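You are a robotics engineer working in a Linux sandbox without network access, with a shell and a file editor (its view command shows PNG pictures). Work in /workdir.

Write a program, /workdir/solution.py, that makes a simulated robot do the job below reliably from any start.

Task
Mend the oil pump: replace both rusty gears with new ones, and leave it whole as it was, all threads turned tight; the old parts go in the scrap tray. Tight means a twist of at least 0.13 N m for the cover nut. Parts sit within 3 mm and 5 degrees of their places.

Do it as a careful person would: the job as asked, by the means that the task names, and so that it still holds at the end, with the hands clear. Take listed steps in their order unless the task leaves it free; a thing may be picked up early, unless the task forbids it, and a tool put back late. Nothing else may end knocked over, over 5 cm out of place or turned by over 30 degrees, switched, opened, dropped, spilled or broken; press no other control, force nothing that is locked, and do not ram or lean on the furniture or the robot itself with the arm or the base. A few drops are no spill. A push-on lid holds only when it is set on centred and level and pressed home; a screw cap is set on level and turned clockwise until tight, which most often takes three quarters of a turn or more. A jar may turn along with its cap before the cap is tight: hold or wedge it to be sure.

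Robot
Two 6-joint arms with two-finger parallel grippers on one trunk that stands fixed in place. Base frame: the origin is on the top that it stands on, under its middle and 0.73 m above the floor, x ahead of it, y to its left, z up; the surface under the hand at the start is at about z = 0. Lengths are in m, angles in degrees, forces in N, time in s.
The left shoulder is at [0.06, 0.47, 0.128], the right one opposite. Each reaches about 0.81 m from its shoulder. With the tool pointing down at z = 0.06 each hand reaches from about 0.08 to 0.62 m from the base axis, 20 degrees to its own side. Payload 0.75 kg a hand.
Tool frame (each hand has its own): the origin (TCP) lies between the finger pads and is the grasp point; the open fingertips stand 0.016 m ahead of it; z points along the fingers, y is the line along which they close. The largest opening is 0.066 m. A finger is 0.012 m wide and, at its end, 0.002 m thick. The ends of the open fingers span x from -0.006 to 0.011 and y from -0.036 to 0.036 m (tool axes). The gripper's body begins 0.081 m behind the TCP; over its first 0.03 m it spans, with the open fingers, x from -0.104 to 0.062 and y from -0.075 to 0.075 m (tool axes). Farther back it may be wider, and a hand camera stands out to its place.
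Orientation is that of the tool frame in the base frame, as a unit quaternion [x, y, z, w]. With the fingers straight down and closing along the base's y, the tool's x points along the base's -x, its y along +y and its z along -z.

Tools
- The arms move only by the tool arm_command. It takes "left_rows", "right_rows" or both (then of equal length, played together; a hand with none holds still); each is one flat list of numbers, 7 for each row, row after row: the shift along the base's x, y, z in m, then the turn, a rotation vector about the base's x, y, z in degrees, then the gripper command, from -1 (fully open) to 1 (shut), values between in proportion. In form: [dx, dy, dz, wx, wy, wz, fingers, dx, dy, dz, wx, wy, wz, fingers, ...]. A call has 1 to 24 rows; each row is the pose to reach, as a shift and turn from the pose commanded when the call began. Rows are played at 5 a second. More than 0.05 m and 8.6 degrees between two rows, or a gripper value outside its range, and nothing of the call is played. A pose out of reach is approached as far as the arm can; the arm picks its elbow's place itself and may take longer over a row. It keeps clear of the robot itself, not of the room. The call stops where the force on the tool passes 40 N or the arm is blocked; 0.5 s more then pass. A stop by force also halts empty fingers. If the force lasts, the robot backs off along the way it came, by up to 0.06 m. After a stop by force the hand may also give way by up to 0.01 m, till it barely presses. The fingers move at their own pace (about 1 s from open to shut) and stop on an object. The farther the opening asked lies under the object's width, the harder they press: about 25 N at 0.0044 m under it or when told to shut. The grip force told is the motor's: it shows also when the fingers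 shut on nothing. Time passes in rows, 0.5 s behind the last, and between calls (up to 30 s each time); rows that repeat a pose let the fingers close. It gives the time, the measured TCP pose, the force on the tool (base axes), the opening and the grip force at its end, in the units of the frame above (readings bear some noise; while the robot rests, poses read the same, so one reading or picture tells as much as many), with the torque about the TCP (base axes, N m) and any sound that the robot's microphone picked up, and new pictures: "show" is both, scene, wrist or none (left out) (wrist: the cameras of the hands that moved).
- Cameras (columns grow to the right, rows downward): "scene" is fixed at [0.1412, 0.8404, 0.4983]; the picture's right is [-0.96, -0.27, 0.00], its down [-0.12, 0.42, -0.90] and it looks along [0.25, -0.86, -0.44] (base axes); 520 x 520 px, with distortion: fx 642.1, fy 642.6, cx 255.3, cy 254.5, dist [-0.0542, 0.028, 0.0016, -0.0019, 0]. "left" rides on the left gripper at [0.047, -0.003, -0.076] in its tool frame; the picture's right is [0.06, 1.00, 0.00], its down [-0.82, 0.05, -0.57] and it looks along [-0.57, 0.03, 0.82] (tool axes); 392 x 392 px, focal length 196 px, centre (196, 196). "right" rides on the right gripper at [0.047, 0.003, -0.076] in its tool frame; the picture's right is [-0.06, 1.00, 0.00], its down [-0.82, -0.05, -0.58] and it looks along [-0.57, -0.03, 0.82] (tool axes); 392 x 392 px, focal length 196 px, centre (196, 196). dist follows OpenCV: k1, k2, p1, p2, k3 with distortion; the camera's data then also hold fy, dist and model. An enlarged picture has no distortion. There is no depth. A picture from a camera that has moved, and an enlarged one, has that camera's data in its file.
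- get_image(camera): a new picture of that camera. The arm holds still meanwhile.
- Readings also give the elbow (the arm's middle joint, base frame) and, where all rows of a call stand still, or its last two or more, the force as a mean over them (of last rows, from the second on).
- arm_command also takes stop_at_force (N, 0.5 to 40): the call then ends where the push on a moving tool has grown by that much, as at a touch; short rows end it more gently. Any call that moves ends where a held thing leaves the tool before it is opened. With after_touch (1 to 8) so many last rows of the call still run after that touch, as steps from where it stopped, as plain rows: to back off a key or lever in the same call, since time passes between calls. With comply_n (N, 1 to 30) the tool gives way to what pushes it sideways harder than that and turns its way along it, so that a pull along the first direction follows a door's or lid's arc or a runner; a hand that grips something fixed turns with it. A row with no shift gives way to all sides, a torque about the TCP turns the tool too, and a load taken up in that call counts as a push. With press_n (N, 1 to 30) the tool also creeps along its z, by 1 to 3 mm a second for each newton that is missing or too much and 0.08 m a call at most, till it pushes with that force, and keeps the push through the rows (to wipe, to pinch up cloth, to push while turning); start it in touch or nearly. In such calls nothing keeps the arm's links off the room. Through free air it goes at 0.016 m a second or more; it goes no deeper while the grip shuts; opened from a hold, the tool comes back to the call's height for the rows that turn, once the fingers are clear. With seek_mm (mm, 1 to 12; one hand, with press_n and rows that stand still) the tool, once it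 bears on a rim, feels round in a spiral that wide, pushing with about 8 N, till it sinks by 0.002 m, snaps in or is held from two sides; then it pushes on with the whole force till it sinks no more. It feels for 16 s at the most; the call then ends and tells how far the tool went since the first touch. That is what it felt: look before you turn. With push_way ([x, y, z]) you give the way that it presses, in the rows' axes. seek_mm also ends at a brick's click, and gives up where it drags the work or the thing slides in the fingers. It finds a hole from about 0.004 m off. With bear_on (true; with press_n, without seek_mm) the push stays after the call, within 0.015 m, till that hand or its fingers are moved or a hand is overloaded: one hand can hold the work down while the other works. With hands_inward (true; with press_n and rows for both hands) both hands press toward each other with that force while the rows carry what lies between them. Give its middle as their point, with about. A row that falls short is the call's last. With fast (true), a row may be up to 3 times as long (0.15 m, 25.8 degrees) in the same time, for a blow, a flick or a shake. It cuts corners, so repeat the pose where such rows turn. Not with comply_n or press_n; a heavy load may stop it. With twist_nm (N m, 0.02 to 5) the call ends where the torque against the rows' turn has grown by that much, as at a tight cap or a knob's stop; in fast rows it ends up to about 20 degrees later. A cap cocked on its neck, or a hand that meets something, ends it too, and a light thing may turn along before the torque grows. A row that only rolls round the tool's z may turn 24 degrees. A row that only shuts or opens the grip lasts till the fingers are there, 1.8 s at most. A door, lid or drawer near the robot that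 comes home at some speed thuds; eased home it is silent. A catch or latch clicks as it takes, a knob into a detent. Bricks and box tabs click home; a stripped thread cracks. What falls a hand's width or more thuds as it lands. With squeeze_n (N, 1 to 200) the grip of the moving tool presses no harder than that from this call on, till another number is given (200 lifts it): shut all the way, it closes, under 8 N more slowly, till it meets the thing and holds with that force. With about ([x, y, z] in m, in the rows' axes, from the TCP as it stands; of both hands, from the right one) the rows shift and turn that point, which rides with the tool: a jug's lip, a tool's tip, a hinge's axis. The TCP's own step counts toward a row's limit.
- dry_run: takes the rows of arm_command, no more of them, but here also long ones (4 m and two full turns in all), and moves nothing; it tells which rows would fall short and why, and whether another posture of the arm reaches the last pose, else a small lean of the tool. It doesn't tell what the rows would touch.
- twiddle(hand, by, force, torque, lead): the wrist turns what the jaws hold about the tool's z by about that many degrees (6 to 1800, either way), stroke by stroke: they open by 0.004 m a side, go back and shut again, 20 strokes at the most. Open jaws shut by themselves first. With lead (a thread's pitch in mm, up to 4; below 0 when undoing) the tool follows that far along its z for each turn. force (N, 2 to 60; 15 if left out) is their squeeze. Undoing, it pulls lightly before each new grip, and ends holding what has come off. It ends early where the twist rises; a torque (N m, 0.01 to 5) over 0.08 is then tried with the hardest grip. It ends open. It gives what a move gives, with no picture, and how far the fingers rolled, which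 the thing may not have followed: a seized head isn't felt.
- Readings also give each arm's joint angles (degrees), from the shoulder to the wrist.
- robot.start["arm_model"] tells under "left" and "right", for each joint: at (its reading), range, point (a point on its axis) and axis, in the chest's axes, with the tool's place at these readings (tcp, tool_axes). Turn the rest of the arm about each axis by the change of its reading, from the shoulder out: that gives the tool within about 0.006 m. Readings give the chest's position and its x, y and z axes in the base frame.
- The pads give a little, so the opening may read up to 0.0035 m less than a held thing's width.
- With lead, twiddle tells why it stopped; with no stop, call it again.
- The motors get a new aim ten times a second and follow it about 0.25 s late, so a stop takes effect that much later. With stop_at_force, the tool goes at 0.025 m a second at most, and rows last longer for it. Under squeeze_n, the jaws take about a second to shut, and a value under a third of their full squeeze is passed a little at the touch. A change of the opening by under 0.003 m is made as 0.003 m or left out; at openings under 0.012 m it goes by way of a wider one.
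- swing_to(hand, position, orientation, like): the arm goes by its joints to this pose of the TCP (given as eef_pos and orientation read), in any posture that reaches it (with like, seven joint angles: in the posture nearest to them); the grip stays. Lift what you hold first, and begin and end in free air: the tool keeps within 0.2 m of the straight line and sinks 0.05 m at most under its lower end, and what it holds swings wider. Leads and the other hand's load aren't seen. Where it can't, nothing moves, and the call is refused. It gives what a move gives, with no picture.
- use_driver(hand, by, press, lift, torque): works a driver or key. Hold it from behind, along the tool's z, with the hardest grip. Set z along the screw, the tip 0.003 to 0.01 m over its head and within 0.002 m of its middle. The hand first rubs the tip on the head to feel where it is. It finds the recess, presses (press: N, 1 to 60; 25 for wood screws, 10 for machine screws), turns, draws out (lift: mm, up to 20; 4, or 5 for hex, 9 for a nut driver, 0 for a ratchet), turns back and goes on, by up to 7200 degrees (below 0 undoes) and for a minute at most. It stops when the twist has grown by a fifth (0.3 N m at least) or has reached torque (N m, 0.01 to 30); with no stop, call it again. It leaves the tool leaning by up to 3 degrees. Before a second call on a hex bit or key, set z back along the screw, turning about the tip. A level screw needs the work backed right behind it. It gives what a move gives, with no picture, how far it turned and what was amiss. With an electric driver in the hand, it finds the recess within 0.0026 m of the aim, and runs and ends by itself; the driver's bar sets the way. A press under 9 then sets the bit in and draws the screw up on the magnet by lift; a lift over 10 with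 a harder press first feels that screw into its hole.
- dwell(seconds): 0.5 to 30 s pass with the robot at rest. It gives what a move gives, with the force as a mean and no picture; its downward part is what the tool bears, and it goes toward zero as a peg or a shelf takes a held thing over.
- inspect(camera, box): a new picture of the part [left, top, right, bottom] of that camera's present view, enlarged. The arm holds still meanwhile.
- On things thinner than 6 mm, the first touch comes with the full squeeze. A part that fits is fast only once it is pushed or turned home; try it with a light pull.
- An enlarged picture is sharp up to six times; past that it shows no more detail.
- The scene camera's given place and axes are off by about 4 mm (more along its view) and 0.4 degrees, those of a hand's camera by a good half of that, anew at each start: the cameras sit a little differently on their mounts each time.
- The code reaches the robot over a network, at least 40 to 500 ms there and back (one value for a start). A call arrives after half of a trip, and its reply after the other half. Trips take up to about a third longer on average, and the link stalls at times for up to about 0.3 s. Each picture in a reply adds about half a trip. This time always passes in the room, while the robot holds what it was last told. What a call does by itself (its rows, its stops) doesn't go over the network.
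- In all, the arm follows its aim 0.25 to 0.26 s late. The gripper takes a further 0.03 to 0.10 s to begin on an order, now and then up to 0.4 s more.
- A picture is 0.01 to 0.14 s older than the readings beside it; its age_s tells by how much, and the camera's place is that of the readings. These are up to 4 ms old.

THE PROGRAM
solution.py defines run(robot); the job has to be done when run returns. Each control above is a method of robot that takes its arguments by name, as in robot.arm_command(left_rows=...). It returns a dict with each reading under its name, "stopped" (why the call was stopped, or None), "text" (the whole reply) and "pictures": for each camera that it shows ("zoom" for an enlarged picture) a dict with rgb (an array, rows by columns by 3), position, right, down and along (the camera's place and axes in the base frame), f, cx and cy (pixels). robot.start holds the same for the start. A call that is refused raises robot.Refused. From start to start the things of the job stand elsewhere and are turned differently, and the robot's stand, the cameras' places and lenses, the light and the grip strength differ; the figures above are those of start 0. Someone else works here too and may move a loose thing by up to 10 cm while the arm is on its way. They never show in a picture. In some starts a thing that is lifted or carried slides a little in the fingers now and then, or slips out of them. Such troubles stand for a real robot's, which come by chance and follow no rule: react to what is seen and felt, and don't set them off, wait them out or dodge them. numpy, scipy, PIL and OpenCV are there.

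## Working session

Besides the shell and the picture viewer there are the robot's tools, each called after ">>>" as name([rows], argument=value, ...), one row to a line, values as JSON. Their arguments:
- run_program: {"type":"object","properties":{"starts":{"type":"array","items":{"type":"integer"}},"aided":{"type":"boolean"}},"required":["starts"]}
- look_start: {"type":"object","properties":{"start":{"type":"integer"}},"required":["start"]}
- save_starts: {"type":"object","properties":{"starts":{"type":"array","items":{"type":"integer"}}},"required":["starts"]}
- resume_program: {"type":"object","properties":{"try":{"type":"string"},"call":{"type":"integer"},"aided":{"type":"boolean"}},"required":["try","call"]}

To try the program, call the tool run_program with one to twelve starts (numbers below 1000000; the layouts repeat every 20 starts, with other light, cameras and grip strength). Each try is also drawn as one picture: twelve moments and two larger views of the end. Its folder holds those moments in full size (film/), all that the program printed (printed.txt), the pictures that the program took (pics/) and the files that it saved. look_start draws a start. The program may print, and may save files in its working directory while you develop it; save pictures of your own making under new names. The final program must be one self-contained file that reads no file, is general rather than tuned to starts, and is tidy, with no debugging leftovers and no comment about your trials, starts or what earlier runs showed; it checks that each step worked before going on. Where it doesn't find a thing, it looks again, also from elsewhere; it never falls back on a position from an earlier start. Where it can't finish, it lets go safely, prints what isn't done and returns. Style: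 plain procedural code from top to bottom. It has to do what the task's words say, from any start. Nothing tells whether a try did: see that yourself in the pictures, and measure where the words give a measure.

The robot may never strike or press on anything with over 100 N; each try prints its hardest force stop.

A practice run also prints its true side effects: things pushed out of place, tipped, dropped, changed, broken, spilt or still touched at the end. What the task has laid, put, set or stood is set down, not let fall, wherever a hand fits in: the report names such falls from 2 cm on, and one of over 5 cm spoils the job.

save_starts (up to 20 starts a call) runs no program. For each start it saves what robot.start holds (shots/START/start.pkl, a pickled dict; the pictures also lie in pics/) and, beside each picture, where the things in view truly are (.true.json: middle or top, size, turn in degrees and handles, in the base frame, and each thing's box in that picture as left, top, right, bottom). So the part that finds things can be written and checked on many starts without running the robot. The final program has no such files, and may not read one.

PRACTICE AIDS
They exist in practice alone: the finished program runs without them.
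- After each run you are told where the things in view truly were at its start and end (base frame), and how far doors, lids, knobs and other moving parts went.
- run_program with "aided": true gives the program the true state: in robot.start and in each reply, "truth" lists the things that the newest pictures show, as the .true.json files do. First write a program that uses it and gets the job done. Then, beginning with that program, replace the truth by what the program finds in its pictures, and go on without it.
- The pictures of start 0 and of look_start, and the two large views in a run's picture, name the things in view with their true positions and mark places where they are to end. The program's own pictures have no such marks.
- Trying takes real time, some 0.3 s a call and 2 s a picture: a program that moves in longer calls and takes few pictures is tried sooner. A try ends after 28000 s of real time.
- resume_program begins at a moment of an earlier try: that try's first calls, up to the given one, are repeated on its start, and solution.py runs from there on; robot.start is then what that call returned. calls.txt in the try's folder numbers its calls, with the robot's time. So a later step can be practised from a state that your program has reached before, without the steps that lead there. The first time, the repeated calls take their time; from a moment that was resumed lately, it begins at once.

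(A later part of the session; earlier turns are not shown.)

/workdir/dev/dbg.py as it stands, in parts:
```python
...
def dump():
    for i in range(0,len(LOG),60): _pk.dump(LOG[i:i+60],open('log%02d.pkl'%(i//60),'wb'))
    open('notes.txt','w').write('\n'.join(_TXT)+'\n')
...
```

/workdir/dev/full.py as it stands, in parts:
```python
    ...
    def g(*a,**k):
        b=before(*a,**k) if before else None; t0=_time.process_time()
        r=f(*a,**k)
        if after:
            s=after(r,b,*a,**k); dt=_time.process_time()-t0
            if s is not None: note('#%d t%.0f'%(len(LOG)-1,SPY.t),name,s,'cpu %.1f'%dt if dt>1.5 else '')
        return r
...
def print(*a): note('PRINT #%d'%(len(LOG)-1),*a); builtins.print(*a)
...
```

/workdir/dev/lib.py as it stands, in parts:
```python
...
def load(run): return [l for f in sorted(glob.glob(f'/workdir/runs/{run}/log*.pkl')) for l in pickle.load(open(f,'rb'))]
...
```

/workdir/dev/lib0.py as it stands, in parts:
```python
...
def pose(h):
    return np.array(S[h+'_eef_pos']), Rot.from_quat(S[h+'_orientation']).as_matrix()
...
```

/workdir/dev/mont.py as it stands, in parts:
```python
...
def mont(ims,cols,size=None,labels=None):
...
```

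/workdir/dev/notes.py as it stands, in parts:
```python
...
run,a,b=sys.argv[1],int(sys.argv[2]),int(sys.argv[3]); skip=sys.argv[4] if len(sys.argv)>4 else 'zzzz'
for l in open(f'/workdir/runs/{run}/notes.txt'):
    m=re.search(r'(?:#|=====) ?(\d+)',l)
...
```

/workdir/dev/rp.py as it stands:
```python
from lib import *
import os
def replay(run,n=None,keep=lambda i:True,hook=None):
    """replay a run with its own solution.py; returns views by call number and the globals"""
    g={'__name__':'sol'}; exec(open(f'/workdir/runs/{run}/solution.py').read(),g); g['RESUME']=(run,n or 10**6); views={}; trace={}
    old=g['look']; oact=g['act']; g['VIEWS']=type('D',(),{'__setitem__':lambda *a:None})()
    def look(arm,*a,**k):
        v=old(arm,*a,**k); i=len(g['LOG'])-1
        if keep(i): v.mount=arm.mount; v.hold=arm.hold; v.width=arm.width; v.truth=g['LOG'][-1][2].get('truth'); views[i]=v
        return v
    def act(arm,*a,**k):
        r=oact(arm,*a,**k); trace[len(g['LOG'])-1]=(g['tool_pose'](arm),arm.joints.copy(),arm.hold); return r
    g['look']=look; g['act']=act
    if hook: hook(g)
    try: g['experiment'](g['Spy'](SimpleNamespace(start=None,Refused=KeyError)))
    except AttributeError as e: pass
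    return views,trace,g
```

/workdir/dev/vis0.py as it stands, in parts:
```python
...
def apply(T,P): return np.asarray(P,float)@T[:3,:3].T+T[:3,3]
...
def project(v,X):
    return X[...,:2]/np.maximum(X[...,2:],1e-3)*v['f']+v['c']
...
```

>>> run_program(starts=[80,81,83,85,88,89,93,94,95,96,97,98], aided=true)

```text
start 80: the program ran to its end; ended at 220 s after 112 calls; force stops 0; side effects: none; picture: runs/018_start80/film.png
truly, at the start (base frame, m): bright gear middle [0.249, -0.365, 0.027], turned -69.0 degrees; bright gear middle [0.396, -0.014, 0.027], turned -167.0 degrees; pump cover middle [0.284, 0.031, 0.059], turned -100.0 degrees; cover nut middle [0.293, 0.079, 0.072], turned -100.0 degrees; cover nut middle [0.275, -0.017, 0.072], turned -100.0 degrees; rusty gear middle [0.287, 0.046, 0.039], turned -100.0 degrees; rusty gear middle [0.281, 0.016, 0.039], turned -82.0 degrees; w scrap top [0.353, 0.293, 0.004], turned -100.0 degrees; gear board middle [0.258, -0.218, 0.01], turned -100.0 degrees; leaflet middle [0.555, 0.039, 0.133], turned -101.0 degrees; scrap tray middle [0.353, 0.293, 0.018], turned -100.0 degrees
truly, at the end (base frame, m): bright gear middle [0.249, -0.365, 0.027], turned -69.0 degrees; bright gear middle [0.396, -0.014, 0.027], turned -167.0 degrees; pump cover middle [0.284, 0.031, 0.059], turned -100.0 degrees; cover nut middle [0.246, 0.221, 0.009], turned -33.0 degrees; cover nut middle [0.275, -0.017, 0.072], turned -100.0 degrees; rusty gear middle [0.287, 0.046, 0.039], turned -100.0 degrees; rusty gear middle [0.281, 0.016, 0.039], turned -82.0 degrees; w scrap top [0.353, 0.293, 0.004], turned -100.0 degrees; scrap tray middle [0.353, 0.293, 0.018], turned -100.0 degrees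; leaflet middle [0.555, 0.039, 0.133], turned -101.0 degrees; gear board middle [0.258, -0.218, 0.01], turned -100.0 degrees
Trying again: the nut slipped out of the fingers.
Stopped: no hand can get at the nut. Not done: take off a cover nut; take off a cover nut; take off the cover; scrap a rusty gear; scrap a rusty gear; fit a new gear; fit a new gear; put the cover back; tighten a cover nut; tighten a cover nut.
t 220.3 calls 113

start 81: the program ran to its end; ended at 903 s after 486 calls; force stops 0; side effects: none; picture: runs/018_start81/film.png
truly, at the start (base frame, m): bright gear middle [0.421, -0.295, 0.027], turned 32.0 degrees; bright gear middle [0.238, -0.122, 0.027], turned 173.0 degrees; pump cover middle [0.221, 0.013, 0.059], turned -87.0 degrees; cover nut middle [0.219, 0.062, 0.072], turned -87.0 degrees; cover nut middle [0.224, -0.036, 0.072], turned -87.0 degrees; rusty gear middle [0.22, 0.028, 0.039], turned -87.0 degrees; rusty gear middle [0.222, -0.002, 0.039], turned -69.0 degrees; w scrap top [0.228, 0.284, 0.004], turned -87.0 degrees; leaflet middle [0.465, 0.149, 0.133], turned -79.0 degrees; gear board middle [0.253, -0.236, 0.01], turned -87.0 degrees; scrap tray middle [0.228, 0.284, 0.018], turned -87.0 degrees
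truly, at the end (base frame, m): bright gear middle [0.222, -0.003, 0.039], turned 75.0 degrees; bright gear middle [0.22, 0.028, 0.039], turned -122.0 degrees; pump cover middle [0.221, 0.013, 0.059], turned -87.0 degrees; cover nut middle [0.058, 0.022, 0.006], turned -15.0 degrees; cover nut middle [0.224, -0.036, 0.072], turned -91.0 degrees; rusty gear middle [0.247, 0.257, 0.031], turned -88.0 degrees; rusty gear middle [0.235, 0.311, 0.031], turned -43.0 degrees; w scrap top [0.228, 0.284, 0.004], turned -87.0 degrees; leaflet middle [0.465, 0.149, 0.133], turned -79.0 degrees; gear board middle [0.253, -0.236, 0.01], turned -87.0 degrees; scrap tray middle [0.228, 0.284, 0.018], turned -87.0 degrees
Trying again: the gear slipped out of the fingers.
Trying again: the nut slipped out of the fingers.
Stopped: no hand can get at the nut. Not done: tighten a cover nut.
t 902.7 calls 487

start 83: the program ran to its end; ended at 352 s after 191 calls; force stops 0; side effects: none; picture: runs/018_start83/film.png
truly, at the start (base frame, m): bright gear middle [0.226, -0.163, 0.027], turned -169.0 degrees; bright gear middle [0.173, -0.262, 0.027], turned -69.0 degrees; pump cover middle [0.274, -0.036, 0.059], turned -98.0 degrees; cover nut middle [0.281, 0.013, 0.072], turned -98.0 degrees; cover nut middle [0.267, -0.084, 0.072], turned -98.0 degrees; rusty gear middle [0.276, -0.02, 0.039], turned -98.0 degrees; rusty gear middle [0.272, -0.051, 0.039], turned -80.0 degrees; w scrap top [0.331, 0.229, 0.004], turned -98.0 degrees; leaflet middle [0.511, -0.043, 0.133], turned -89.0 degrees; gear board middle [0.259, -0.286, 0.01], turned -98.0 degrees; scrap tray middle [0.331, 0.229, 0.018], turned -98.0 degrees
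truly, at the end (base frame, m): bright gear middle [0.226, -0.163, 0.027], turned -169.0 degrees; bright gear middle [0.173, -0.262, 0.027], turned -69.0 degrees; pump cover middle [0.274, -0.036, 0.059], turned -98.0 degrees; cover nut middle [0.175, 0.01, 0.006], turned -158.0 degrees; cover nut middle [0.274, -0.068, 0.075], turned -31.0 degrees; rusty gear middle [0.276, -0.02, 0.039], turned -98.0 degrees; rusty gear middle [0.272, -0.051, 0.039], turned -80.0 degrees; w scrap top [0.331, 0.229, 0.004], turned -98.0 degrees; leaflet middle [0.511, -0.043, 0.133], turned -89.0 degrees; gear board middle [0.259, -0.286, 0.01], turned -98.0 degrees; scrap tray middle [0.331, 0.229, 0.018], turned -98.0 degrees
Trying again: the nut slipped out of the fingers.
Stopped: no hand can get at the nut. Not done: take off a cover nut; take off the cover; scrap a rusty gear; scrap a rusty gear; fit a new gear; fit a new gear; put the cover back; tighten a cover nut; tighten a cover nut.
t 351.5 calls 192

start 85: the program ran to its end; ended at 461 s after 202 calls; force stops 0; side effects: none; picture: runs/018_start85/film.png
truly, at the start (base frame, m): bright gear middle [0.268, 0.075, 0.027], turned -73.0 degrees; bright gear middle [0.179, -0.101, 0.027], turned -146.0 degrees; pump cover middle [0.298, -0.063, 0.059], turned -91.0 degrees; cover nut middle [0.299, -0.014, 0.072], turned -91.0 degrees; cover nut middle [0.298, -0.112, 0.072], turned -91.0 degrees; rusty gear middle [0.298, -0.048, 0.039], turned -91.0 degrees; rusty gear middle [0.298, -0.079, 0.039], turned -73.0 degrees; w scrap top [0.321, 0.207, 0.004], turned -91.0 degrees; scrap tray middle [0.321, 0.207, 0.018], turned -91.0 degrees; leaflet middle [0.543, -0.066, 0.133],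 turned -104.0 degrees; gear board middle [0.316, -0.313, 0.01], turned -91.0 degrees
truly, at the end (base frame, m): bright gear middle [0.268, 0.075, 0.027], turned -73.0 degrees; bright gear middle [0.179, -0.101, 0.027], turned -146.0 degrees; pump cover middle [0.298, -0.063, 0.059], turned -91.0 degrees; cover nut middle [0.198, -0.023, 0.006], turned -91.0 degrees; cover nut middle [0.272, -0.192, 0.009], turned 78.0 degrees; rusty gear middle [0.298, -0.048, 0.039], turned -91.0 degrees; rusty gear middle [0.298, -0.079, 0.039], turned -73.0 degrees; w scrap top [0.321, 0.207, 0.004], turned -91.0 degrees; gear board middle [0.316, -0.313, 0.01], turned -91.0 degrees; leaflet middle [0.543, -0.066, 0.133], turned -104.0 degrees; scrap tray middle [0.321, 0.207, 0.018], turned -91.0 degrees
Trying again: the nut slipped out of the fingers.
Stopped: no hand can get at the nut. Not done: take off a cover nut; take off the cover; scrap a rusty gear; scrap a rusty gear; fit a new gear; fit a new gear; put the cover back; tighten a cover nut; tighten a cover nut.
t 461.2 calls 203

start 88: the program ran to its end; ended at 1063 s after 604 calls; force stops 0; side effects: none; picture: runs/018_start88/film.png
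truly, at the start (base frame, m): bright gear middle [0.23, -0.162, 0.027], turned 143.0 degrees; bright gear middle [0.034, -0.145, 0.027], turned 112.0 degrees; pump cover middle [0.162, -0.04, 0.059], turned -79.0 degrees; cover nut middle [0.153, 0.008, 0.072], turned -79.0 degrees; cover nut middle [0.172, -0.088, 0.072], turned -79.0 degrees; rusty gear middle [0.159, -0.025, 0.039], turned -79.0 degrees; rusty gear middle [0.165, -0.055, 0.039], turned -61.0 degrees; leaflet middle [0.413, -0.042, 0.133], turned -92.0 degrees; gear board middle [0.231, -0.281, 0.01], turned -79.0 degrees; scrap tray middle [0.129, 0.229, 0.018], turned -79.0 degrees
truly, at the end (base frame, m): bright gear middle [0.159, -0.025, 0.039], turned 139.0 degrees; bright gear middle [0.165, -0.055, 0.039], turned 155.0 degrees; pump cover middle [0.163, -0.04, 0.059], turned -79.0 degrees; cover nut middle [0.153, 0.008, 0.072], turned -99.0 degrees; cover nut middle [0.172, -0.088, 0.072], turned -86.0 degrees; rusty gear middle [0.146, 0.204, 0.031], turned -79.0 degrees; gear board middle [0.231, -0.281, 0.01], turned -79.0 degrees; scrap tray middle [0.129, 0.229, 0.018], turned -79.0 degrees
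Trying again: the gear slipped out of the fingers.
Trying again: the nut slipped out of the fingers.
The pump is mended.
t 1062.6 calls 605

start 89: the program ran to its end; ended at 272 s after 118 calls; force stops 0; side effects: none; picture: runs/018_start89/film.png
truly, at the start (base frame, m): bright gear middle [0.221, -0.072, 0.027], turned -10.0 degrees; bright gear middle [0.055, -0.302, 0.027], turned -167.0 degrees; pump cover middle [0.254, 0.025, 0.059], turned -104.0 degrees; cover nut middle [0.266, 0.073, 0.072], turned -104.0 degrees; cover nut middle [0.242, -0.022, 0.072], turned -104.0 degrees; rusty gear middle [0.258, 0.04, 0.039], turned -104.0 degrees; rusty gear middle [0.25, 0.011, 0.039], turned -86.0 degrees; w scrap top [0.338, 0.283, 0.004], turned -104.0 degrees; scrap tray middle [0.338, 0.283, 0.018], turned -104.0 degrees; gear board middle [0.213, -0.222, 0.01], turned -104.0 degrees; leaflet middle [0.532, -0.097, 0.133], turned -118.0 degrees
truly, at the end (base frame, m): bright gear middle [0.221, -0.072, 0.027], turned -10.0 degrees; bright gear middle [0.055, -0.302, 0.027], turned -167.0 degrees; pump cover middle [0.254, 0.025, 0.059], turned -104.0 degrees; cover nut middle [0.291, 0.125, 0.009], turned -24.0 degrees; cover nut middle [0.242, -0.022, 0.072], turned -104.0 degrees; rusty gear middle [0.258, 0.04, 0.039], turned -104.0 degrees; rusty gear middle [0.25, 0.011, 0.039], turned -86.0 degrees; w scrap top [0.338, 0.283, 0.004], turned -104.0 degrees; scrap tray middle [0.338, 0.283, 0.018], turned -104.0 degrees; gear board middle [0.213, -0.222, 0.01], turned -104.0 degrees; leaflet middle [0.532, -0.097, 0.133], turned -118.0 degrees
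Trying again: the nut slipped out of the fingers.
Stopped: no hand can get at the nut. Not done: take off a cover nut; take off a cover nut; take off the cover; scrap a rusty gear; scrap a rusty gear; fit a new gear; fit a new gear; put the cover back; tighten a cover nut; tighten a cover nut.
t 272.0 calls 119

start 93: the program ran to its end; ended at 1407 s after 725 calls; force stops 0; side effects: none; picture: runs/018_start93/film.png
truly, at the start (base frame, m): bright gear middle [0.218, -0.062, 0.027], turned -122.0 degrees; bright gear middle [0.121, -0.26, 0.027], turned 32.0 degrees; pump cover middle [0.248, 0.075, 0.059], turned -94.0 degrees; cover nut middle [0.252, 0.124, 0.072], turned -94.0 degrees; cover nut middle [0.244, 0.027, 0.072], turned -94.0 degrees; w scrap top [0.289, 0.343, 0.004], turned -94.0 degrees; leaflet middle [0.532, -0.068, 0.133], turned -103.0 degrees; gear board middle [0.249, -0.175, 0.01], turned -94.0 degrees; scrap tray middle [0.289, 0.343, 0.018], turned -94.0 degrees
truly, at the end (base frame, m): bright gear middle [0.249, 0.091, 0.039], turned -135.0 degrees; pump cover middle [0.248, 0.076, 0.059], turned -94.0 degrees; cover nut middle [0.252, 0.124, 0.072], turned -117.0 degrees; cover nut middle [0.244, 0.027, 0.072], turned -99.0 degrees; rusty gear middle [0.296, 0.315, 0.031], turned -49.0 degrees; rusty gear middle [0.3, 0.374, 0.031], turned -49.0 degrees; w scrap top [0.289, 0.343, 0.004], turned -94.0 degrees; scrap tray middle [0.289, 0.343, 0.018], turned -94.0 degrees; gear board middle [0.249, -0.175, 0.01], turned -94.0 degrees
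Trying again: the cover slipped out of the fingers.
Trying again: the gear slipped out of the fingers.
Trying again: the gear slipped out of the fingers.
Trying again: the cover slipped out of the fingers.
Trying again: the nut slipped out of the fingers.
The pump is mended.
t 1407.2 calls 726

start 94: the program ran to its end; ended at 820 s after 532 calls; force stops 0; side effects: none; picture: runs/018_start94/film.png
truly, at the start (base frame, m): bright gear middle [0.135, -0.278, 0.027], turned -115.0 degrees; bright gear middle [0.144, -0.13, 0.027], turned 23.0 degrees; pump cover middle [0.226, 0.024, 0.059], turned -93.0 degrees; cover nut middle [0.228, 0.073, 0.072], turned -93.0 degrees; cover nut middle [0.224, -0.025, 0.072], turned -93.0 degrees; rusty gear middle [0.227, 0.04, 0.039], turned -93.0 degrees; rusty gear middle [0.225, 0.009, 0.039], turned -75.0 degrees; w scrap top [0.258, 0.293, 0.004], turned -93.0 degrees; leaflet middle [0.464, -0.089, 0.133], turned -102.0 degrees; gear board middle [0.235, -0.226, 0.01], turned -93.0 degrees; scrap tray middle [0.258, 0.293, 0.018], turned -93.0 degrees
truly, at the end (base frame, m): bright gear middle [0.225, 0.009, 0.039], turned -110.0 degrees; pump cover middle [0.226, 0.024, 0.059], turned -92.0 degrees; cover nut middle [0.112, 0.027, 0.006], turned -128.0 degrees; cover nut middle [0.224, -0.025, 0.072], turned -100.0 degrees; rusty gear middle [0.267, 0.265, 0.031], turned -92.0 degrees; rusty gear middle [0.267, 0.327, 0.031], turned -48.0 degrees; w scrap top [0.258, 0.293, 0.004], turned -93.0 degrees; leaflet middle [0.464, -0.089, 0.133], turned -102.0 degrees; gear board middle [0.235, -0.226, 0.01], turned -93.0 degrees; scrap tray middle [0.258, 0.293, 0.018], turned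 -93.0 degrees
Trying again: the cover slipped out of the fingers.
Trying again: the nut slipped out of the fingers.
Stopped: no hand can get at the nut. Not done: tighten a cover nut.
t 820.2 calls 533

start 95: the program ran to its end; ended at 458 s after 204 calls; force stops 0; side effects: none; picture: runs/018_start95/film.png
truly, at the start (base frame, m): bright gear middle [0.184, -0.249, 0.027], turned 123.0 degrees; bright gear middle [0.239, -0.342, 0.027], turned 0.0 degrees; pump cover middle [0.255, 0.03, 0.059], turned -84.0 degrees; cover nut middle [0.249, 0.079, 0.072], turned -84.0 degrees; cover nut middle [0.26, -0.018, 0.072], turned -84.0 degrees; rusty gear middle [0.253, 0.046, 0.039], turned -84.0 degrees; rusty gear middle [0.257, 0.015, 0.039], turned -66.0 degrees; w scrap top [0.244, 0.301, 0.004], turned -84.0 degrees; gear board middle [0.303, -0.216, 0.01], turned -84.0 degrees; leaflet middle [0.529, 0.011, 0.133], turned -79.0 degrees; scrap tray middle [0.244, 0.301, 0.018], turned -84.0 degrees
truly, at the end (base frame, m): bright gear middle [0.184, -0.249, 0.027], turned 123.0 degrees; bright gear middle [0.239, -0.342, 0.027], turned 0.0 degrees; pump cover middle [0.255, 0.03, 0.059], turned -84.0 degrees; cover nut middle [0.151, 0.026, 0.006], turned -143.0 degrees; cover nut middle [0.243, -0.133, 0.006], turned 144.0 degrees; rusty gear middle [0.253, 0.046, 0.039], turned -84.0 degrees; rusty gear middle [0.257, 0.015, 0.039], turned -66.0 degrees; w scrap top [0.244, 0.301, 0.004], turned -84.0 degrees; gear board middle [0.303, -0.216, 0.01], turned -84.0 degrees; leaflet middle [0.529, 0.011, 0.133], turned -79.0 degrees; scrap tray middle [0.244, 0.301, 0.018], turned -84.0 degrees
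Trying again: the nut slipped out of the fingers.
Stopped: no hand can get at the nut. Not done: take off a cover nut; take off the cover; scrap a rusty gear; scrap a rusty gear; fit a new gear; fit a new gear; put the cover back; tighten a cover nut; tighten a cover nut.
t 458.0 calls 205

start 96: the program ran to its end; ended at 369 s after 192 calls; force stops 0; side effects: none; picture: runs/018_start96/film.png
truly, at the start (base frame, m): bright gear middle [0.062, -0.069, 0.027], turned -45.0 degrees; bright gear middle [0.289, -0.025, 0.027], turned 129.0 degrees; pump cover middle [0.177, -0.01, 0.059], turned -79.0 degrees; cover nut middle [0.168, 0.038, 0.072], turned -79.0 degrees; cover nut middle [0.187, -0.058, 0.072], turned -79.0 degrees; w scrap top [0.144, 0.258, 0.004], turned -79.0 degrees; leaflet middle [0.458, 0.043, 0.133], turned -74.0 degrees; gear board middle [0.246, -0.252, 0.01], turned -79.0 degrees; scrap tray middle [0.144, 0.258, 0.018], turned -79.0 degrees
truly, at the end (base frame, m): bright gear middle [0.062, -0.069, 0.027], turned -45.0 degrees; bright gear middle [0.289, -0.025, 0.027], turned 129.0 degrees; pump cover middle [0.177, -0.01, 0.059], turned -79.0 degrees; cover nut middle [0.27, 0.056, 0.006], turned 101.0 degrees; cover nut middle [0.151, -0.068, 0.013], turned -27.0 degrees; rusty gear middle [0.174, 0.005, 0.039], turned -79.0 degrees; rusty gear middle [0.18, -0.025, 0.039], turned -61.0 degrees; w scrap top [0.144, 0.258, 0.004], turned -79.0 degrees; gear board middle [0.246, -0.252, 0.01], turned -79.0 degrees; leaflet middle [0.458, 0.043, 0.133], turned -74.0 degrees; scrap tray middle [0.144, 0.258, 0.018], turned -79.0 degrees
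Trying again: the nut slipped out of the fingers.
Stopped: no hand can get at the nut. Not done: take off a cover nut; take off the cover; scrap a rusty gear; scrap a rusty gear; fit a new gear; fit a new gear; put the cover back; tighten a cover nut; tighten a cover nut.
t 368.7 calls 193

start 97: the program ran to its end; ended at 724 s after 451 calls; force stops 0; side effects: none; picture: runs/018_start97/film.png
truly, at the start (base frame, m): bright gear middle [0.336, -0.172, 0.027], turned -34.0 degrees; bright gear middle [0.17, -0.204, 0.027], turned -33.0 degrees; pump cover middle [0.249, -0.043, 0.059], turned -76.0 degrees; cover nut middle [0.237, 0.004, 0.072], turned -76.0 degrees; cover nut middle [0.261, -0.091, 0.072], turned -76.0 degrees; rusty gear middle [0.246, -0.029, 0.039], turned -76.0 degrees; rusty gear middle [0.253, -0.058, 0.039], turned -58.0 degrees; w scrap top [0.203, 0.223, 0.004], turned -76.0 degrees; leaflet middle [0.474, -0.001, 0.133], turned -80.0 degrees; scrap tray middle [0.203, 0.223, 0.018], turned -76.0 degrees; gear board middle [0.33, -0.281, 0.01], turned -76.0 degrees
truly, at the end (base frame, m): bright gear middle [0.253, -0.058, 0.039], turned -95.0 degrees; bright gear middle [0.246, -0.029, 0.039], turned -40.0 degrees; pump cover middle [0.25, -0.043, 0.059], turned -76.0 degrees; cover nut middle [0.128, 0.007, 0.006], turned -76.0 degrees; cover nut middle [0.162, -0.113, 0.006], turned -12.0 degrees; rusty gear middle [0.224, 0.198, 0.031], turned -76.0 degrees; rusty gear middle [0.209, 0.256, 0.031], turned -30.0 degrees; w scrap top [0.203, 0.223, 0.004], turned -76.0 degrees; leaflet middle [0.474, -0.001, 0.133], turned -80.0 degrees; gear board middle [0.33, -0.281, 0.01], turned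 -76.0 degrees; scrap tray middle [0.203, 0.223, 0.018], turned -76.0 degrees
Trying again: the nut slipped out of the fingers.
Trying again: the cover slipped out of the fingers.
Trying again: the gear slipped out of the fingers.
Trying again: the nut slipped out of the fingers.
Stopped: no hand can get at the nut. Not done: tighten a cover nut; tighten a cover nut.
t 723.6 calls 452

start 98: the program ran to its end; ended at 1371 s after 704 calls; force stops 0; side effects: none; picture: runs/018_start98/film.png
truly, at the start (base frame, m): bright gear middle [0.214, -0.111, 0.027], turned 148.0 degrees; bright gear middle [0.257, -0.263, 0.027], turned 72.0 degrees; pump cover middle [0.319, -0.035, 0.059], turned -85.0 degrees; cover nut middle [0.315, 0.013, 0.072], turned -85.0 degrees; cover nut middle [0.324, -0.084, 0.072], turned -85.0 degrees; rusty gear middle [0.318, -0.02, 0.039], turned -85.0 degrees; rusty gear middle [0.321, -0.051, 0.039], turned -67.0 degrees; w scrap top [0.315, 0.235, 0.004], turned -85.0 degrees; gear board middle [0.361, -0.283, 0.01], turned -85.0 degrees; scrap tray middle [0.315, 0.235, 0.018], turned -85.0 degrees; leaflet middle [0.601, -0.048, 0.133], turned -98.0 degrees
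truly, at the end (base frame, m): bright gear middle [0.318, -0.02, 0.039], turned 131.0 degrees; bright gear middle [0.321, -0.051, 0.039], turned 79.0 degrees; pump cover middle [0.319, -0.036, 0.059], turned -85.0 degrees; cover nut middle [0.315, 0.013, 0.072], turned -93.0 degrees; cover nut middle [0.324, -0.084, 0.072], turned 174.0 degrees; rusty gear middle [0.33, 0.214, 0.031], turned 20.0 degrees; rusty gear middle [0.326, 0.271, 0.031], turned -80.0 degrees; w scrap top [0.315, 0.241, 0.004], turned -87.0 degrees; gear board middle [0.361, -0.283, 0.01], turned -85.0 degrees; scrap tray middle [0.315, 0.241, 0.018], turned -87.0 degrees
Trying again: the gear slipped out of the fingers.
Trying again: the cover slipped out of the fingers.
The pump is mended.
t 1370.8 calls 705
```

```bash
cd /workdir; for d in runs/018_*; do echo "--- $d"; grep -E "INJECT|WHERE|PRINT| hunt |confirm" $d/notes.txt | grep -v "PRINT.* t " | sed -E 's/ +/ /g' | cut -c1-130; done
```

```text
--- runs/018_start80
#96 INJECT nut (-93.0 -43.2 94.8 y100.5 t2.8)
PRINT #98 Trying again: the nut slipped out of the fingers.
#102 t188 confirm nut False from (-93.5 -42.7 94.8 y100.5 t2.6) 
#105 t194 confirm nut False from (-82.6 -28.4 -33.8 y23.1 t12.0) 
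#106 t194 confirm nut False from (-43.9 -39.9 49.1 y-42.0 t67.1) 
#107 t194 confirm nut False from (-82.9 41.7 -4.6 y-1.2 t1.7) 
#108 t194 confirm nut True from (-138.4 -47.5 77.1 y-142.4 t64.8) 
#108 t194 hunt nut(-150.3 -37.1 52.3 y90.3 t64.4)ERR [24.8 33.3 45.8] y23 tilt 90 cpu 22.1
#109 WHERE cover nut [([-181.0, -70.0, 9.0], 90), ([49.0, -1.0, 72.0], 0)]
PRINT #109 Stopped: no hand can get at the nut. Not done: take off a cover nut; take off a cover nut; take off the cover; scrap a 
--- runs/018_start81
#232 INJECT gear (14.8 1.2 45.5 y18.3 t0.5)
PRINT #234 Trying again: the gear slipped out of the fingers.
#238 t457 confirm gear False from (15.4 1.1 46.2 y18.1 t0.4) 
#239 t457 confirm gear False from (15.3 0.0 12.0 y18.0 t0.0) 
#243 t461 confirm gear True from (6.4 8.6 29.8 y-18.6 t34.2) 
#243 t461 hunt gear(8.4 6.7 33.7 y16.1 t24.0)ERR [0. 0.6 0.4] y-2 tilt 23 cpu 54.6
#244 WHERE rusty gear [([-242.0, 39.0, 31.0], 0), ([16.0, -2.0, 58.0], 23)]
#471 INJECT nut (-3.7 -33.9 88.8 y1.2 t0.5)
PRINT #473 Trying again: the nut slipped out of the fingers.
#477 t870 confirm nut False from (-4.3 -34.2 88.1 y1.2 t0.4) 
#480 t873 confirm nut False from (-27.6 -36.2 43.7 y-69.5 t62.9) 
#481 t873 confirm nut False from (-14.9 219.0 0.4 y16.1 t1.5) 
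#482 t873 confirm nut True from (-51.6 -44.9 60.7 y-140.0 t66.4) 
#482 t873 hunt nut(-53.7 -38.8 56.4 y5.3 t64.9)ERR [-108.2 -39.3 -13.1] y9 tilt 0 cpu 26.7
#483 WHERE cover nut [([-18.0, -162.0, 6.0], 0), ([49.0, 0.0, 72.0], 0)]
PRINT #483 Stopped: no hand can get at the nut. Not done: tighten a cover nut.
--- runs/018_start83
#177 INJECT nut (47.4 1.6 92.3 y102.5 t0.5)
PRINT #179 Trying again: the nut slipped out of the fingers.
#183 t321 confirm nut False from (46.7 1.3 92.4 y102.4 t0.3) 
#184 t321 confirm nut False from (49.0 0.0 66.0 y0.0 t0.0) 
#187 t326 confirm nut True from (-1.2 -20.9 53.1 y-92.8 t69.3) 
#187 t326 hunt nut(2.6 -21.4 51.5 y127.5 t69.6)ERR [-29.1 -31.5 -21.4] y1 tilt 90 cpu 24.6
#188 WHERE cover nut [([-32.0, -104.0, 6.0], 0), ([32.0, 4.0, 75.0], 90)]
PRINT #188 Stopped: no hand can get at the nut. Not done: take off a cover nut; take off the cover; scrap a rusty gear; scrap a ru
--- runs/018_start85
#174 INJECT nut (103.9 -37.0 94.2 y89.5 t2.4)
PRINT #176 Trying again: the nut slipped out of the fingers.
#180 t363 confirm nut False from (103.9 -37.0 94.2 y89.5 t2.4) 
#183 t368 confirm nut False from (70.7 -45.3 -32.0 y63.8 t15.1) 
#184 t368 confirm nut False from (77.6 -42.8 -19.1 y-167.1 t24.1) 
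#185 t368 confirm nut False from (78.6 -2.5 17.3 y-178.3 t67.4) 
#186 t368 confirm nut False from (79.1 -41.0 -7.3 y31.5 t1.4) 
#187 t368 confirm nut False from (125.0 -29.1 -55.0 y53.0 t15.5) 
#190 t398 confirm nut False from (81.3 -49.0 -36.1 y12.7 t16.8) 
#191 t398 confirm nut False from (-51.9 -2.5 -0.6 y28.4 t1.2) 
#192 t398 confirm nut False from (-13.0 -3.1 -5.1 y2.0 t1.3) 
#193 t398 confirm nut False from (81.9 -48.4 -33.4 y-163.9 t17.3) 
#194 t398 confirm nut False from (133.8 -35.4 -51.0 y42.0 t26.3) 
#195 t398 confirm nut False from (135.4 -33.3 -50.6 y72.1 t13.0) 
#198 t430 confirm nut True from (115.6 -14.5 76.2 y-96.9 t73.6) 
#198 t430 hunt nut(115.9 -14.4 76.7 y83.2 t72.6)ERR [-13.5 3.7 69.5] y-26 tilt 90 cpu 76.8
#199 WHERE cover nut [([-38.0, -101.0, 6.0], 0), ([129.0, -24.0, 9.0], 90)]
PRINT #199 Stopped: no hand can get at the nut. Not done: take off a cover nut; take off the cover; scrap a rusty gear; scrap a ru
--- runs/018_start88
#245 INJECT gear (15.7 0.2 74.6 y17.7 t0.5)
PRINT #247 Trying again: the gear slipped out of the fingers.
#251 t477 confirm gear False from (15.7 0.2 74.6 y17.7 t0.5) 
#253 t477 confirm gear True from (15.3 0.0 12.0 y18.0 t0.0) 
#496 INJECT nut (-135.5 88.4 67.5 y-60.5 t0.4)
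PRINT #498 Trying again: the nut slipped out of the fingers.
#502 t878 confirm nut False from (-135.6 88.4 67.5 y-60.4 t0.3) 
#503 t878 confirm nut True from (-137.1 87.1 -0.3 y-60.6 t0.0) 
PRINT #604 The pump is mended.
--- runs/018_start89
#90 INJECT nut (-79.4 -30.1 93.3 y103.8 t2.1)
PRINT #92 Trying again: the nut slipped out of the fingers.
#96 t189 confirm nut False from (-79.4 -30.1 93.3 y103.8 t2.1) 
#97 t189 confirm nut False from (-49.0 0.0 66.0 y0.0 t0.0) 
#100 t194 confirm nut False from (-90.3 -34.0 -29.3 y4.1 t16.0) 
#101 t194 confirm nut False from (-111.4 21.2 -12.2 y31.1 t1.7) 
#102 t194 confirm nut False from (-99.6 7.6 15.4 y-107.6 t19.7) 
#103 t194 confirm nut False from (-84.2 40.3 -4.3 y8.7 t2.2) 
#106 t218 confirm nut False from (-122.1 24.9 -34.8 y23.4 t20.5) 
#107 t218 confirm nut False from (-95.7 -35.1 -40.9 y-19.7 t17.6) 
#108 t218 confirm nut False from (-35.5 -33.8 35.9 y-60.2 t57.1) 
#109 t218 confirm nut False from (-45.0 3.5 85.1 y91.5 t72.9) 
#110 t218 confirm nut False from (-85.5 -39.2 -4.0 y26.7 t3.5) 
#111 t218 confirm nut False from (-85.5 -39.2 -4.0 y26.7 t3.5) 
#114 t246 confirm nut True from (-71.3 12.8 36.5 y-112.5 t73.1) 
#114 t246 hunt nut(-72.4 12.1 32.2 y108.0 t72.9)ERR [27.9 0.3 25. ] y28 tilt 90 cpu 70.4
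#115 WHERE cover nut [([-106.0, 12.0, 9.0], 90), ([49.0, -0.0, 72.0], 0)]
PRINT #115 Stopped: no hand can get at the nut. Not done: take off a cover nut; take off a cover nut; take off the cover; scrap a 
--- runs/018_start93
#201 INJECT cover (-21.1 -12.1 95.0 y-0.2 t0.9)
PRINT #203 Trying again: the cover slipped out of the fingers.
#207 t408 confirm cover False from (-20.6 -11.8 95.8 y-0.2 t0.7) 
#208 t408 confirm cover False from (0.0 0.0 52.0 y0.0 t0.0) 
#211 t412 confirm cover True from (-44.2 -154.4 -2.4 y133.7 t1.0) 
#211 t412 hunt cover(-44.1 -154.2 -1.7 y-46.4 t0.9)ERR [ 1.3 -1.6 -1.7] y1 tilt 180 cpu 22.2
#212 WHERE pump cover [([-45.0, -153.0, 7.0], 180)]
#239 INJECT gear (-15.9 -0.3 50.9 y-0.1 t0.4)
PRINT #241 Trying again: the gear slipped out of the fingers.
#245 t488 confirm gear False from (-15.8 -0.5 50.9 y-0.0 t0.5) 
#246 t488 confirm gear False from (-15.3 0.0 12.0 y0.0 t0.0) 
#250 t492 confirm gear False from (-53.7 24.8 28.7 y22.9 t81.9) 
#251 t492 confirm gear False from (-45.3 -10.6 15.5 y3.9 t89.2) 
#252 t492 confirm gear False from (-45.7 15.8 19.6 y16.1 t88.8) 
#253 t492 confirm gear False from (-13.5 37.6 32.3 y-5.4 t97.6) 
#254 t492 confirm gear False from (-46.5 -34.9 39.6 y46.0 t91.9) 
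#255 t492 confirm gear False from (147.5 232.3 19.7 y150.4 t91.8) 
#256 t492 confirm gear False from (255.0 183.1 19.8 y163.8 t90.9) 
#259 t530 confirm gear False from (-48.7 15.8 20.3 y18.8 t88.1) 
#260 t530 confirm gear False from (-48.1 -9.7 16.7 y4.7 t89.2) 
#261 t530 confirm gear False from (-41.2 -33.2 15.5 y13.2 t88.8) 
#262 t530 confirm gear False from (-35.6 -31.4 21.7 y33.4 t77.7) 
#265 t565 confirm gear False from (-35.5 -29.4 21.5 y28.9 t86.1) 
#266 t565 confirm gear False from (-42.4 16.9 19.7 y19.4 t88.9) 
#267 t565 confirm gear False from (-40.0 -32.9 17.0 y14.5 t89.7) 
#271 t599 confirm gear True from (-26.9 4.5 37.8 y-31.8 t30.5) 
#271 t599 hunt gear(-26.8 3.4 33.1 y3.6 t30.0)ERR [-0.9 -0.6 -0.6] y-2 tilt 29 cpu 236.0
#272 WHERE rusty gear [([-13.0, 0.0, 57.0], 29), ([15.0, 0.0, 39.0], 0)]
PRINT #347 Trying again: the gear slipped out of the fingers.
#351 t757 confirm gear False from (139.3 -19.4 71.8 y8.4 t0.4) 
#353 t757 confirm gear True from (140.9 -20.1 0.0 y8.6 t0.0) 
#454 INJECT cover (-124.0 -119.3 44.3 y-0.4 t0.4)
PRINT #456 Trying again: the cover slipped out of the fingers.
#460 t929 confirm cover False from (-123.0 -119.2 44.2 y-0.5 t0.3) 
#461 t929 confirm cover True from (-123.1 -117.9 0.0 y-0.3 t0.2) 
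#503 INJECT nut (55.1 -106.7 37.2 y-59.7 t0.2)
PRINT #505 Trying again: the nut slipped out of the fingers.
#509 t1002 confirm nut False from (55.0 -106.7 37.2 y-59.7 t0.2) 
#510 t1002 confirm nut True from (54.3 -106.4 -0.1 y-60.5 t0.0) 
PRINT #725 The pump is mended.
--- runs/018_start94
#215 INJECT cover (-0.6 0.6 92.4 y-0.0 t0.7)
PRINT #217 Trying again: the cover slipped out of the fingers.
#221 t368 confirm cover False from (-0.6 0.6 92.4 y-0.0 t0.7) 
#222 t368 confirm cover True from (0.0 0.0 52.0 y0.0 t0.0) 
#518 INJECT nut (-1.2 -34.6 95.1 y0.8 t0.9)
PRINT #520 Trying again: the nut slipped out of the fingers.
#524 t792 confirm nut False from (-0.8 -35.7 95.0 y0.8 t1.1) 
#527 t793 confirm nut False from (-31.3 -36.6 42.9 y-67.1 t62.9) 
#528 t793 confirm nut True from (21.2 -47.0 91.3 y142.5 t72.7) 
#528 t793 hunt nut(19.2 -47.2 92.0 y-3.8 t72.0)ERR [-29.8 -42.1 21.9] y3 tilt 0 cpu 26.3
#529 WHERE cover nut [([3.0, -114.0, 6.0], 180), ([49.0, 1.0, 72.0], 0)]
PRINT #529 Stopped: no hand can get at the nut. Not done: tighten a cover nut.
--- runs/018_start95
#177 INJECT nut (93.8 -28.6 89.0 y-30.5 t1.3)
PRINT #179 Trying again: the nut slipped out of the fingers.
#183 t362 confirm nut False from (93.9 -28.5 89.0 y-30.5 t1.3) 
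#184 t362 confirm nut False from (49.0 0.0 66.0 y0.0 t0.0) 
#187 t368 confirm nut False from (77.7 -43.7 -21.1 y28.9 t15.1) 
#188 t368 confirm nut False from (91.5 -3.0 87.0 y-139.6 t63.5) 
#189 t368 confirm nut False from (79.1 -41.7 -10.6 y26.6 t2.1) 
#192 t396 confirm nut False from (38.0 -1.3 -21.4 y29.3 t0.8) 
#193 t396 confirm nut False from (-3.8 -0.3 -7.3 y6.0 t0.4) 
#194 t396 confirm nut False from (87.6 -50.0 -49.6 y90.7 t19.7) 
#195 t396 confirm nut False from (-42.0 -0.1 -0.8 y22.8 t0.9) 
#196 t396 confirm nut False from (-41.6 -0.1 -0.1 y23.5 t1.1) 
#197 t396 confirm nut False from (77.5 -41.7 -11.3 y31.1 t36.9) 
#200 t428 confirm nut True from (103.4 -11.5 65.9 y-91.4 t68.7) 
#200 t428 hunt nut(100.7 -16.4 53.8 y-54.4 t68.2)ERR [-60.1 7.1 50. ] y18 tilt 180 cpu 76.6
#201 WHERE cover nut [([-7.0, -104.0, 6.0], 0), ([161.0, -29.0, 6.0], 180)]
PRINT #201 Stopped: no hand can get at the nut. Not done: take off a cover nut; take off the cover; scrap a rusty gear; scrap a ru
--- runs/018_start96
#177 INJECT nut (78.5 -15.0 93.9 y87.7 t2.1)
PRINT #179 Trying again: the nut slipped out of the fingers.
#183 t337 confirm nut False from (78.6 -15.6 93.9 y87.7 t2.1) 
#184 t337 confirm nut False from (49.0 0.0 66.0 y0.0 t0.0) 
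#187 t342 confirm nut False from (62.8 -58.6 -79.5 y26.1 t12.3) 
#188 t342 confirm nut True from (49.6 -38.4 5.3 y46.7 t3.5) 
#188 t342 hunt nut(49.9 -38.3 7.7 y112.3 t0.5)ERR [-2.1 -1.7 0.7] y0 tilt 0 cpu 24.6
#189 WHERE cover nut [([52.0, -37.0, 13.0], 0)]
PRINT #189 Stopped: no hand can get at the nut. Not done: take off a cover nut; take off the cover; scrap a rusty gear; scrap a ru
--- runs/018_start97
#172 INJECT nut (49.6 -1.0 91.5 y74.5 t0.5)
PRINT #174 Trying again: the nut slipped out of the fingers.
#178 t328 confirm nut False from (50.7 -2.1 91.8 y74.7 t0.0) 
#179 t328 confirm nut True from (49.0 0.0 66.0 y0.0 t0.0) 
#215 INJECT cover (0.2 0.0 80.9 y0.1 t0.3)
PRINT #217 Trying again: the cover slipped out of the fingers.
#221 t391 confirm cover False from (0.2 0.0 80.9 y0.1 t0.3) 
#222 t391 confirm cover True from (0.0 0.0 52.0 y0.0 t0.0) 
#321 INJECT gear (134.6 -114.2 63.2 y6.9 t0.2)
PRINT #323 Trying again: the gear slipped out of the fingers.
#327 t547 confirm gear False from (134.2 -114.9 63.4 y6.9 t0.0) 
#329 t547 confirm gear True from (137.5 -117.1 0.0 y6.6 t0.0) 
#437 INJECT nut (0.6 -79.9 89.3 y0.7 t0.3)
PRINT #439 Trying again: the nut slipped out of the fingers.
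#443 t693 confirm nut False from (0.3 -79.7 89.3 y0.7 t0.3) 
#444 t693 confirm nut False from (0.6 -103.0 0.0 y0.3 t0.0) 
#447 t695 confirm nut True from (25.1 -49.6 88.4 y104.1 t67.3) 
#447 t695 hunt nut(33.6 -55.9 91.9 y23.9 t67.2)ERR [-13.3 50.9 88.2] y20 tilt 0 cpu 24.3
#448 WHERE cover nut [([-78.0, -105.0, 6.0], 0), ([47.0, -101.0, 6.0], 0)]
PRINT #448 Stopped: no hand can get at the nut. Not done: tighten a cover nut; tighten a cover nut.
--- runs/018_start98
#246 INJECT gear (-61.7 -17.3 87.7 y0.0 t1.7)
PRINT #248 Trying again: the gear slipped out of the fingers.
#252 t486 confirm gear False from (-61.6 -17.8 87.7 y0.2 t1.7) 
#253 t486 confirm gear False from (-15.3 0.0 12.0 y0.0 t0.0) 
#256 t490 confirm gear False from (-5.3 -32.0 10.7 y-175.0 t53.9) 
#257 t490 confirm gear False from (-71.4 -29.3 -3.4 y28.1 t41.8) 
#258 t490 confirm gear False from (123.4 173.3 18.8 y171.4 t89.5) 
#260 t490 confirm gear False from (12.5 -34.7 16.7 y174.5 t91.5) 
#261 t490 confirm gear False from (180.1 157.1 20.6 y163.7 t91.7) 
#262 t490 confirm gear False from (169.1 162.1 18.1 y166.4 t92.0) 
#263 t490 confirm gear False from (-93.0 -23.4 70.3 y93.6 t66.0) 
#266 t528 confirm gear False from (-45.8 -32.2 25.4 y8.4 t87.8) 
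#267 t528 confirm gear False from (-42.1 -30.3 18.0 y7.1 t88.6) 
#268 t528 confirm gear False from (-42.1 -30.3 18.0 y7.1 t88.6) 
#269 t528 confirm gear False from (-14.2 -40.9 87.0 y-176.5 t95.6) 
#270 t528 confirm gear False from (168.4 161.6 18.5 y166.8 t92.4) 
#271 t528 confirm gear False from (-85.0 -20.1 58.9 y104.5 t69.3) 
#274 t564 confirm gear False from (-40.5 -32.0 32.4 y25.6 t97.5) 
#275 t564 confirm gear False from (166.0 160.2 19.6 y169.6 t92.0) 
#276 t564 confirm gear False from (-40.7 -32.4 17.5 y21.9 t89.3) 
#277 t564 confirm gear False from (-40.8 -32.4 17.2 y21.4 t89.1) 
#278 t564 confirm gear False from (164.2 160.3 19.8 y169.6 t91.9) 
#281 t600 confirm gear False from (-4.7 -29.0 18.3 y-150.3 t56.3) 
#282 t600 confirm gear False from (166.0 162.6 20.1 y171.9 t89.5) 
#283 t600 confirm gear False from (-3.4 -29.6 28.6 y-153.5 t62.1) 
#287 t634 confirm gear True from (-175.5 -71.4 19.9 y90.0 t89.0) 
#287 t634 hunt gear(-175.3 -71.2 18.4 y15.3 t90.2)ERR [-1.3 0.7 0.3] y14 tilt 90 cpu 258.3
#288 WHERE rusty gear [([-175.0, -45.0, 18.0], 90), ([16.0, 1.0, 39.0], 0)]
PRINT #440 Trying again: the cover slipped out of the fingers.
#444 t915 confirm cover False from (110.1 -207.2 94.8 y0.3 t0.5) 
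#445 t915 confirm cover False from (110.4 -207.8 0.3 y-0.0 t0.1) 
#448 t918 confirm cover True from (111.7 -194.8 0.6 y0.8 t0.4) 
#448 t918 hunt cover(111.7 -195.3 1.1 y0.8 t2.1)ERR [-0.7 -0.5 1.1] y-0 tilt 0 cpu 8.4
#449 WHERE pump cover [([112.0, -195.0, 7.0], 0)]
PRINT #704 The pump is mended.
```

```bash
cd /workdir && cat dev/mont.py && cat > dev/k1.py <<'E'
# collect hunt views of run 018 with true poses
from rp import *
out=[]
for s in (80,81,83,85,89,94,95,96,97,93,98):
    run=f'018_start{s}'
    L=open(f'/workdir/runs/{run}/notes.txt').read().split('\n')
    got={}
    def hook(g):
        osp=g['spot']; import re
        res={int(l.split()[0][1:]):l for l in L if ' confirm ' in l}
        def spot(shop,arm,view,thing,last):
            got[len(g['LOG'])-1]=dict(run=s,view=view,kind=thing.kind.name,rusty=thing.rusty,last=last,things=[(t.kind.name,t.pose.copy(),t is thing) for t in shop.things],tall=shop.tall,P=g['_P'],truth=g['LOG'][-1][2].get('truth'))
            return osp(shop,arm,view,thing,last)
        g['spot']=spot
    replay(run,keep=lambda i:False,hook=hook)
    for i,d in got.items():
        d['i']=i; d['view'].tensors={}; d['view']=dict(vars(d['view'])); out.append(d)
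    print(s,list(got),flush=True)
    pickle.dump([d for d in out if d['run']==s],open(f'/workdir/tmp/hunt{s}.pkl','wb'))
E
cd dev && (timeout 3000 python3 k1.py > ../tmp/k1.txt 2>&1 &) ; sleep 500; cat ../tmp/k1.txt | grep -v -E "Trying|Stopped|^t "
```

```text
import cv2,sys,numpy as np
def mont(ims,cols,size=None,labels=None):
    out=[]
    for i,im in enumerate(ims):
        if size: im=cv2.resize(im,(size,size),interpolation=cv2.INTER_AREA if size<im.shape[0] else cv2.INTER_CUBIC)
        else: im=im.copy()
        if labels: cv2.putText(im,str(labels[i]),(3,14),0,0.5,(0,255,255),1)
        out.append(im)
    while len(out)%cols: out.append(np.zeros_like(out[0]))
    return np.vstack([np.hstack(out[i:i+cols]) for i in range(0,len(out),cols)])
if __name__=='__main__':
    cols=int(sys.argv[1]);size=int(sys.argv[2]);fs=sys.argv[3:]
    cv2.imwrite('/workdir/tmp/a.png',mont([cv2.imread(f) for f in fs],cols,size,[f.split('/')[-1][:-4] for f in fs]))
def plot(series,w=700,h=170,title=''):
    im=np.full((h,w,3),255,np.uint8)
    xs=np.concatenate([np.asarray(s[0],float) for s in series]);ys=np.concatenate([np.asarray(s[1],float) for s in series])
    x0,x1,y0,y1=xs.min(),xs.max()+1e-9,ys.min(),ys.max()+1e-9
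    f=lambda x,y:(int(45+(x-x0)/(x1-x0)*(w-55)),int(h-14-(y-y0)/(y1-y0)*(h-24)))
    for y in np.linspace(y0,y1,5): cv2.line(im,f(x0,y),f(x1,y),(225,225,225));cv2.putText(im,f'{y:.2f}',(0,f(x0,y)[1]+4),0,.38,(0,0,0))
    for x in np.linspace(x0,x1,6): cv2.putText(im,f'{x:.2f}',(f(x,y0)[0]-25,h-2),0,.35,(0,0,0))
    if y0<0<y1: cv2.line(im,f(x0,0),f(x1,0),(150,150,150))
    for (x,y,ln),col in zip(series,[(200,0,0),(0,0,220),(0,150,0),(0,140,200),(150,0,150),(0,0,0)]):
        pts=[f(a,b) for a,b in zip(x,y)]
        for p in pts: cv2.circle(im,p,2,col,-1)
        if ln: cv2.polylines(im,[np.array(pts)],False,col)
    cv2.putText(im,title,(60,12),0,.45,(0,0,0))
    return im
80 [104]
81 [241, 479]
83 [186]
85 [182, 189, 197]
89 [99, 105, 113]
```

```bash
cd /workdir/dev && sleep 420; cat ../tmp/k1.txt | grep -v -E "Trying|Stopped|^t "; cat > k2.py <<'E'
from lib import *
ims=[];lab=[]
for s in (80,81,83,85,89,94,95,96,97):
    for d in pickle.load(open(f'/workdir/tmp/hunt{s}.pkl','rb')):
        if d['kind']!='nut': continue
        v=SimpleNamespace(**d['view'])
        for t in d['truth']:
            if t['name']!='cover nut' or 'centre' not in t: continue
            c=apply(inv(d['P']),t['centre'])
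            if min(norm(c[:2]-p[:2,3]) for k,p,me in d['things'] if k=='nut' and not me)<.01: continue
            pc=apply(inv(v.pose),c); px=project(v,pc); r=.02*v.focal/pc[2]; sc=120/r
            im=cv2.warpAffine(np.clip(v.image[...,::-1]*1.2,0,255).astype(np.uint8),np.array([[sc,0,120-sc*px[0]],[0,sc,120-sc*px[1]]]),(240,240),flags=cv2.INTER_CUBIC)
            ims.append(im); lab.append(f"{s}#{d['i']} t{t['tilt']} d{pc[2]*1000:.0f}")
cv2.imwrite('/workdir/tmp/a.png',mont(ims,5,None,lab))
E
python3 k2.py
```

```text
80 [104]
81 [241, 479]
83 [186]
85 [182, 189, 197]
89 [99, 105, 113]
94 [526]
95 [186, 191, 199]
96 [186]
97 [446]
```

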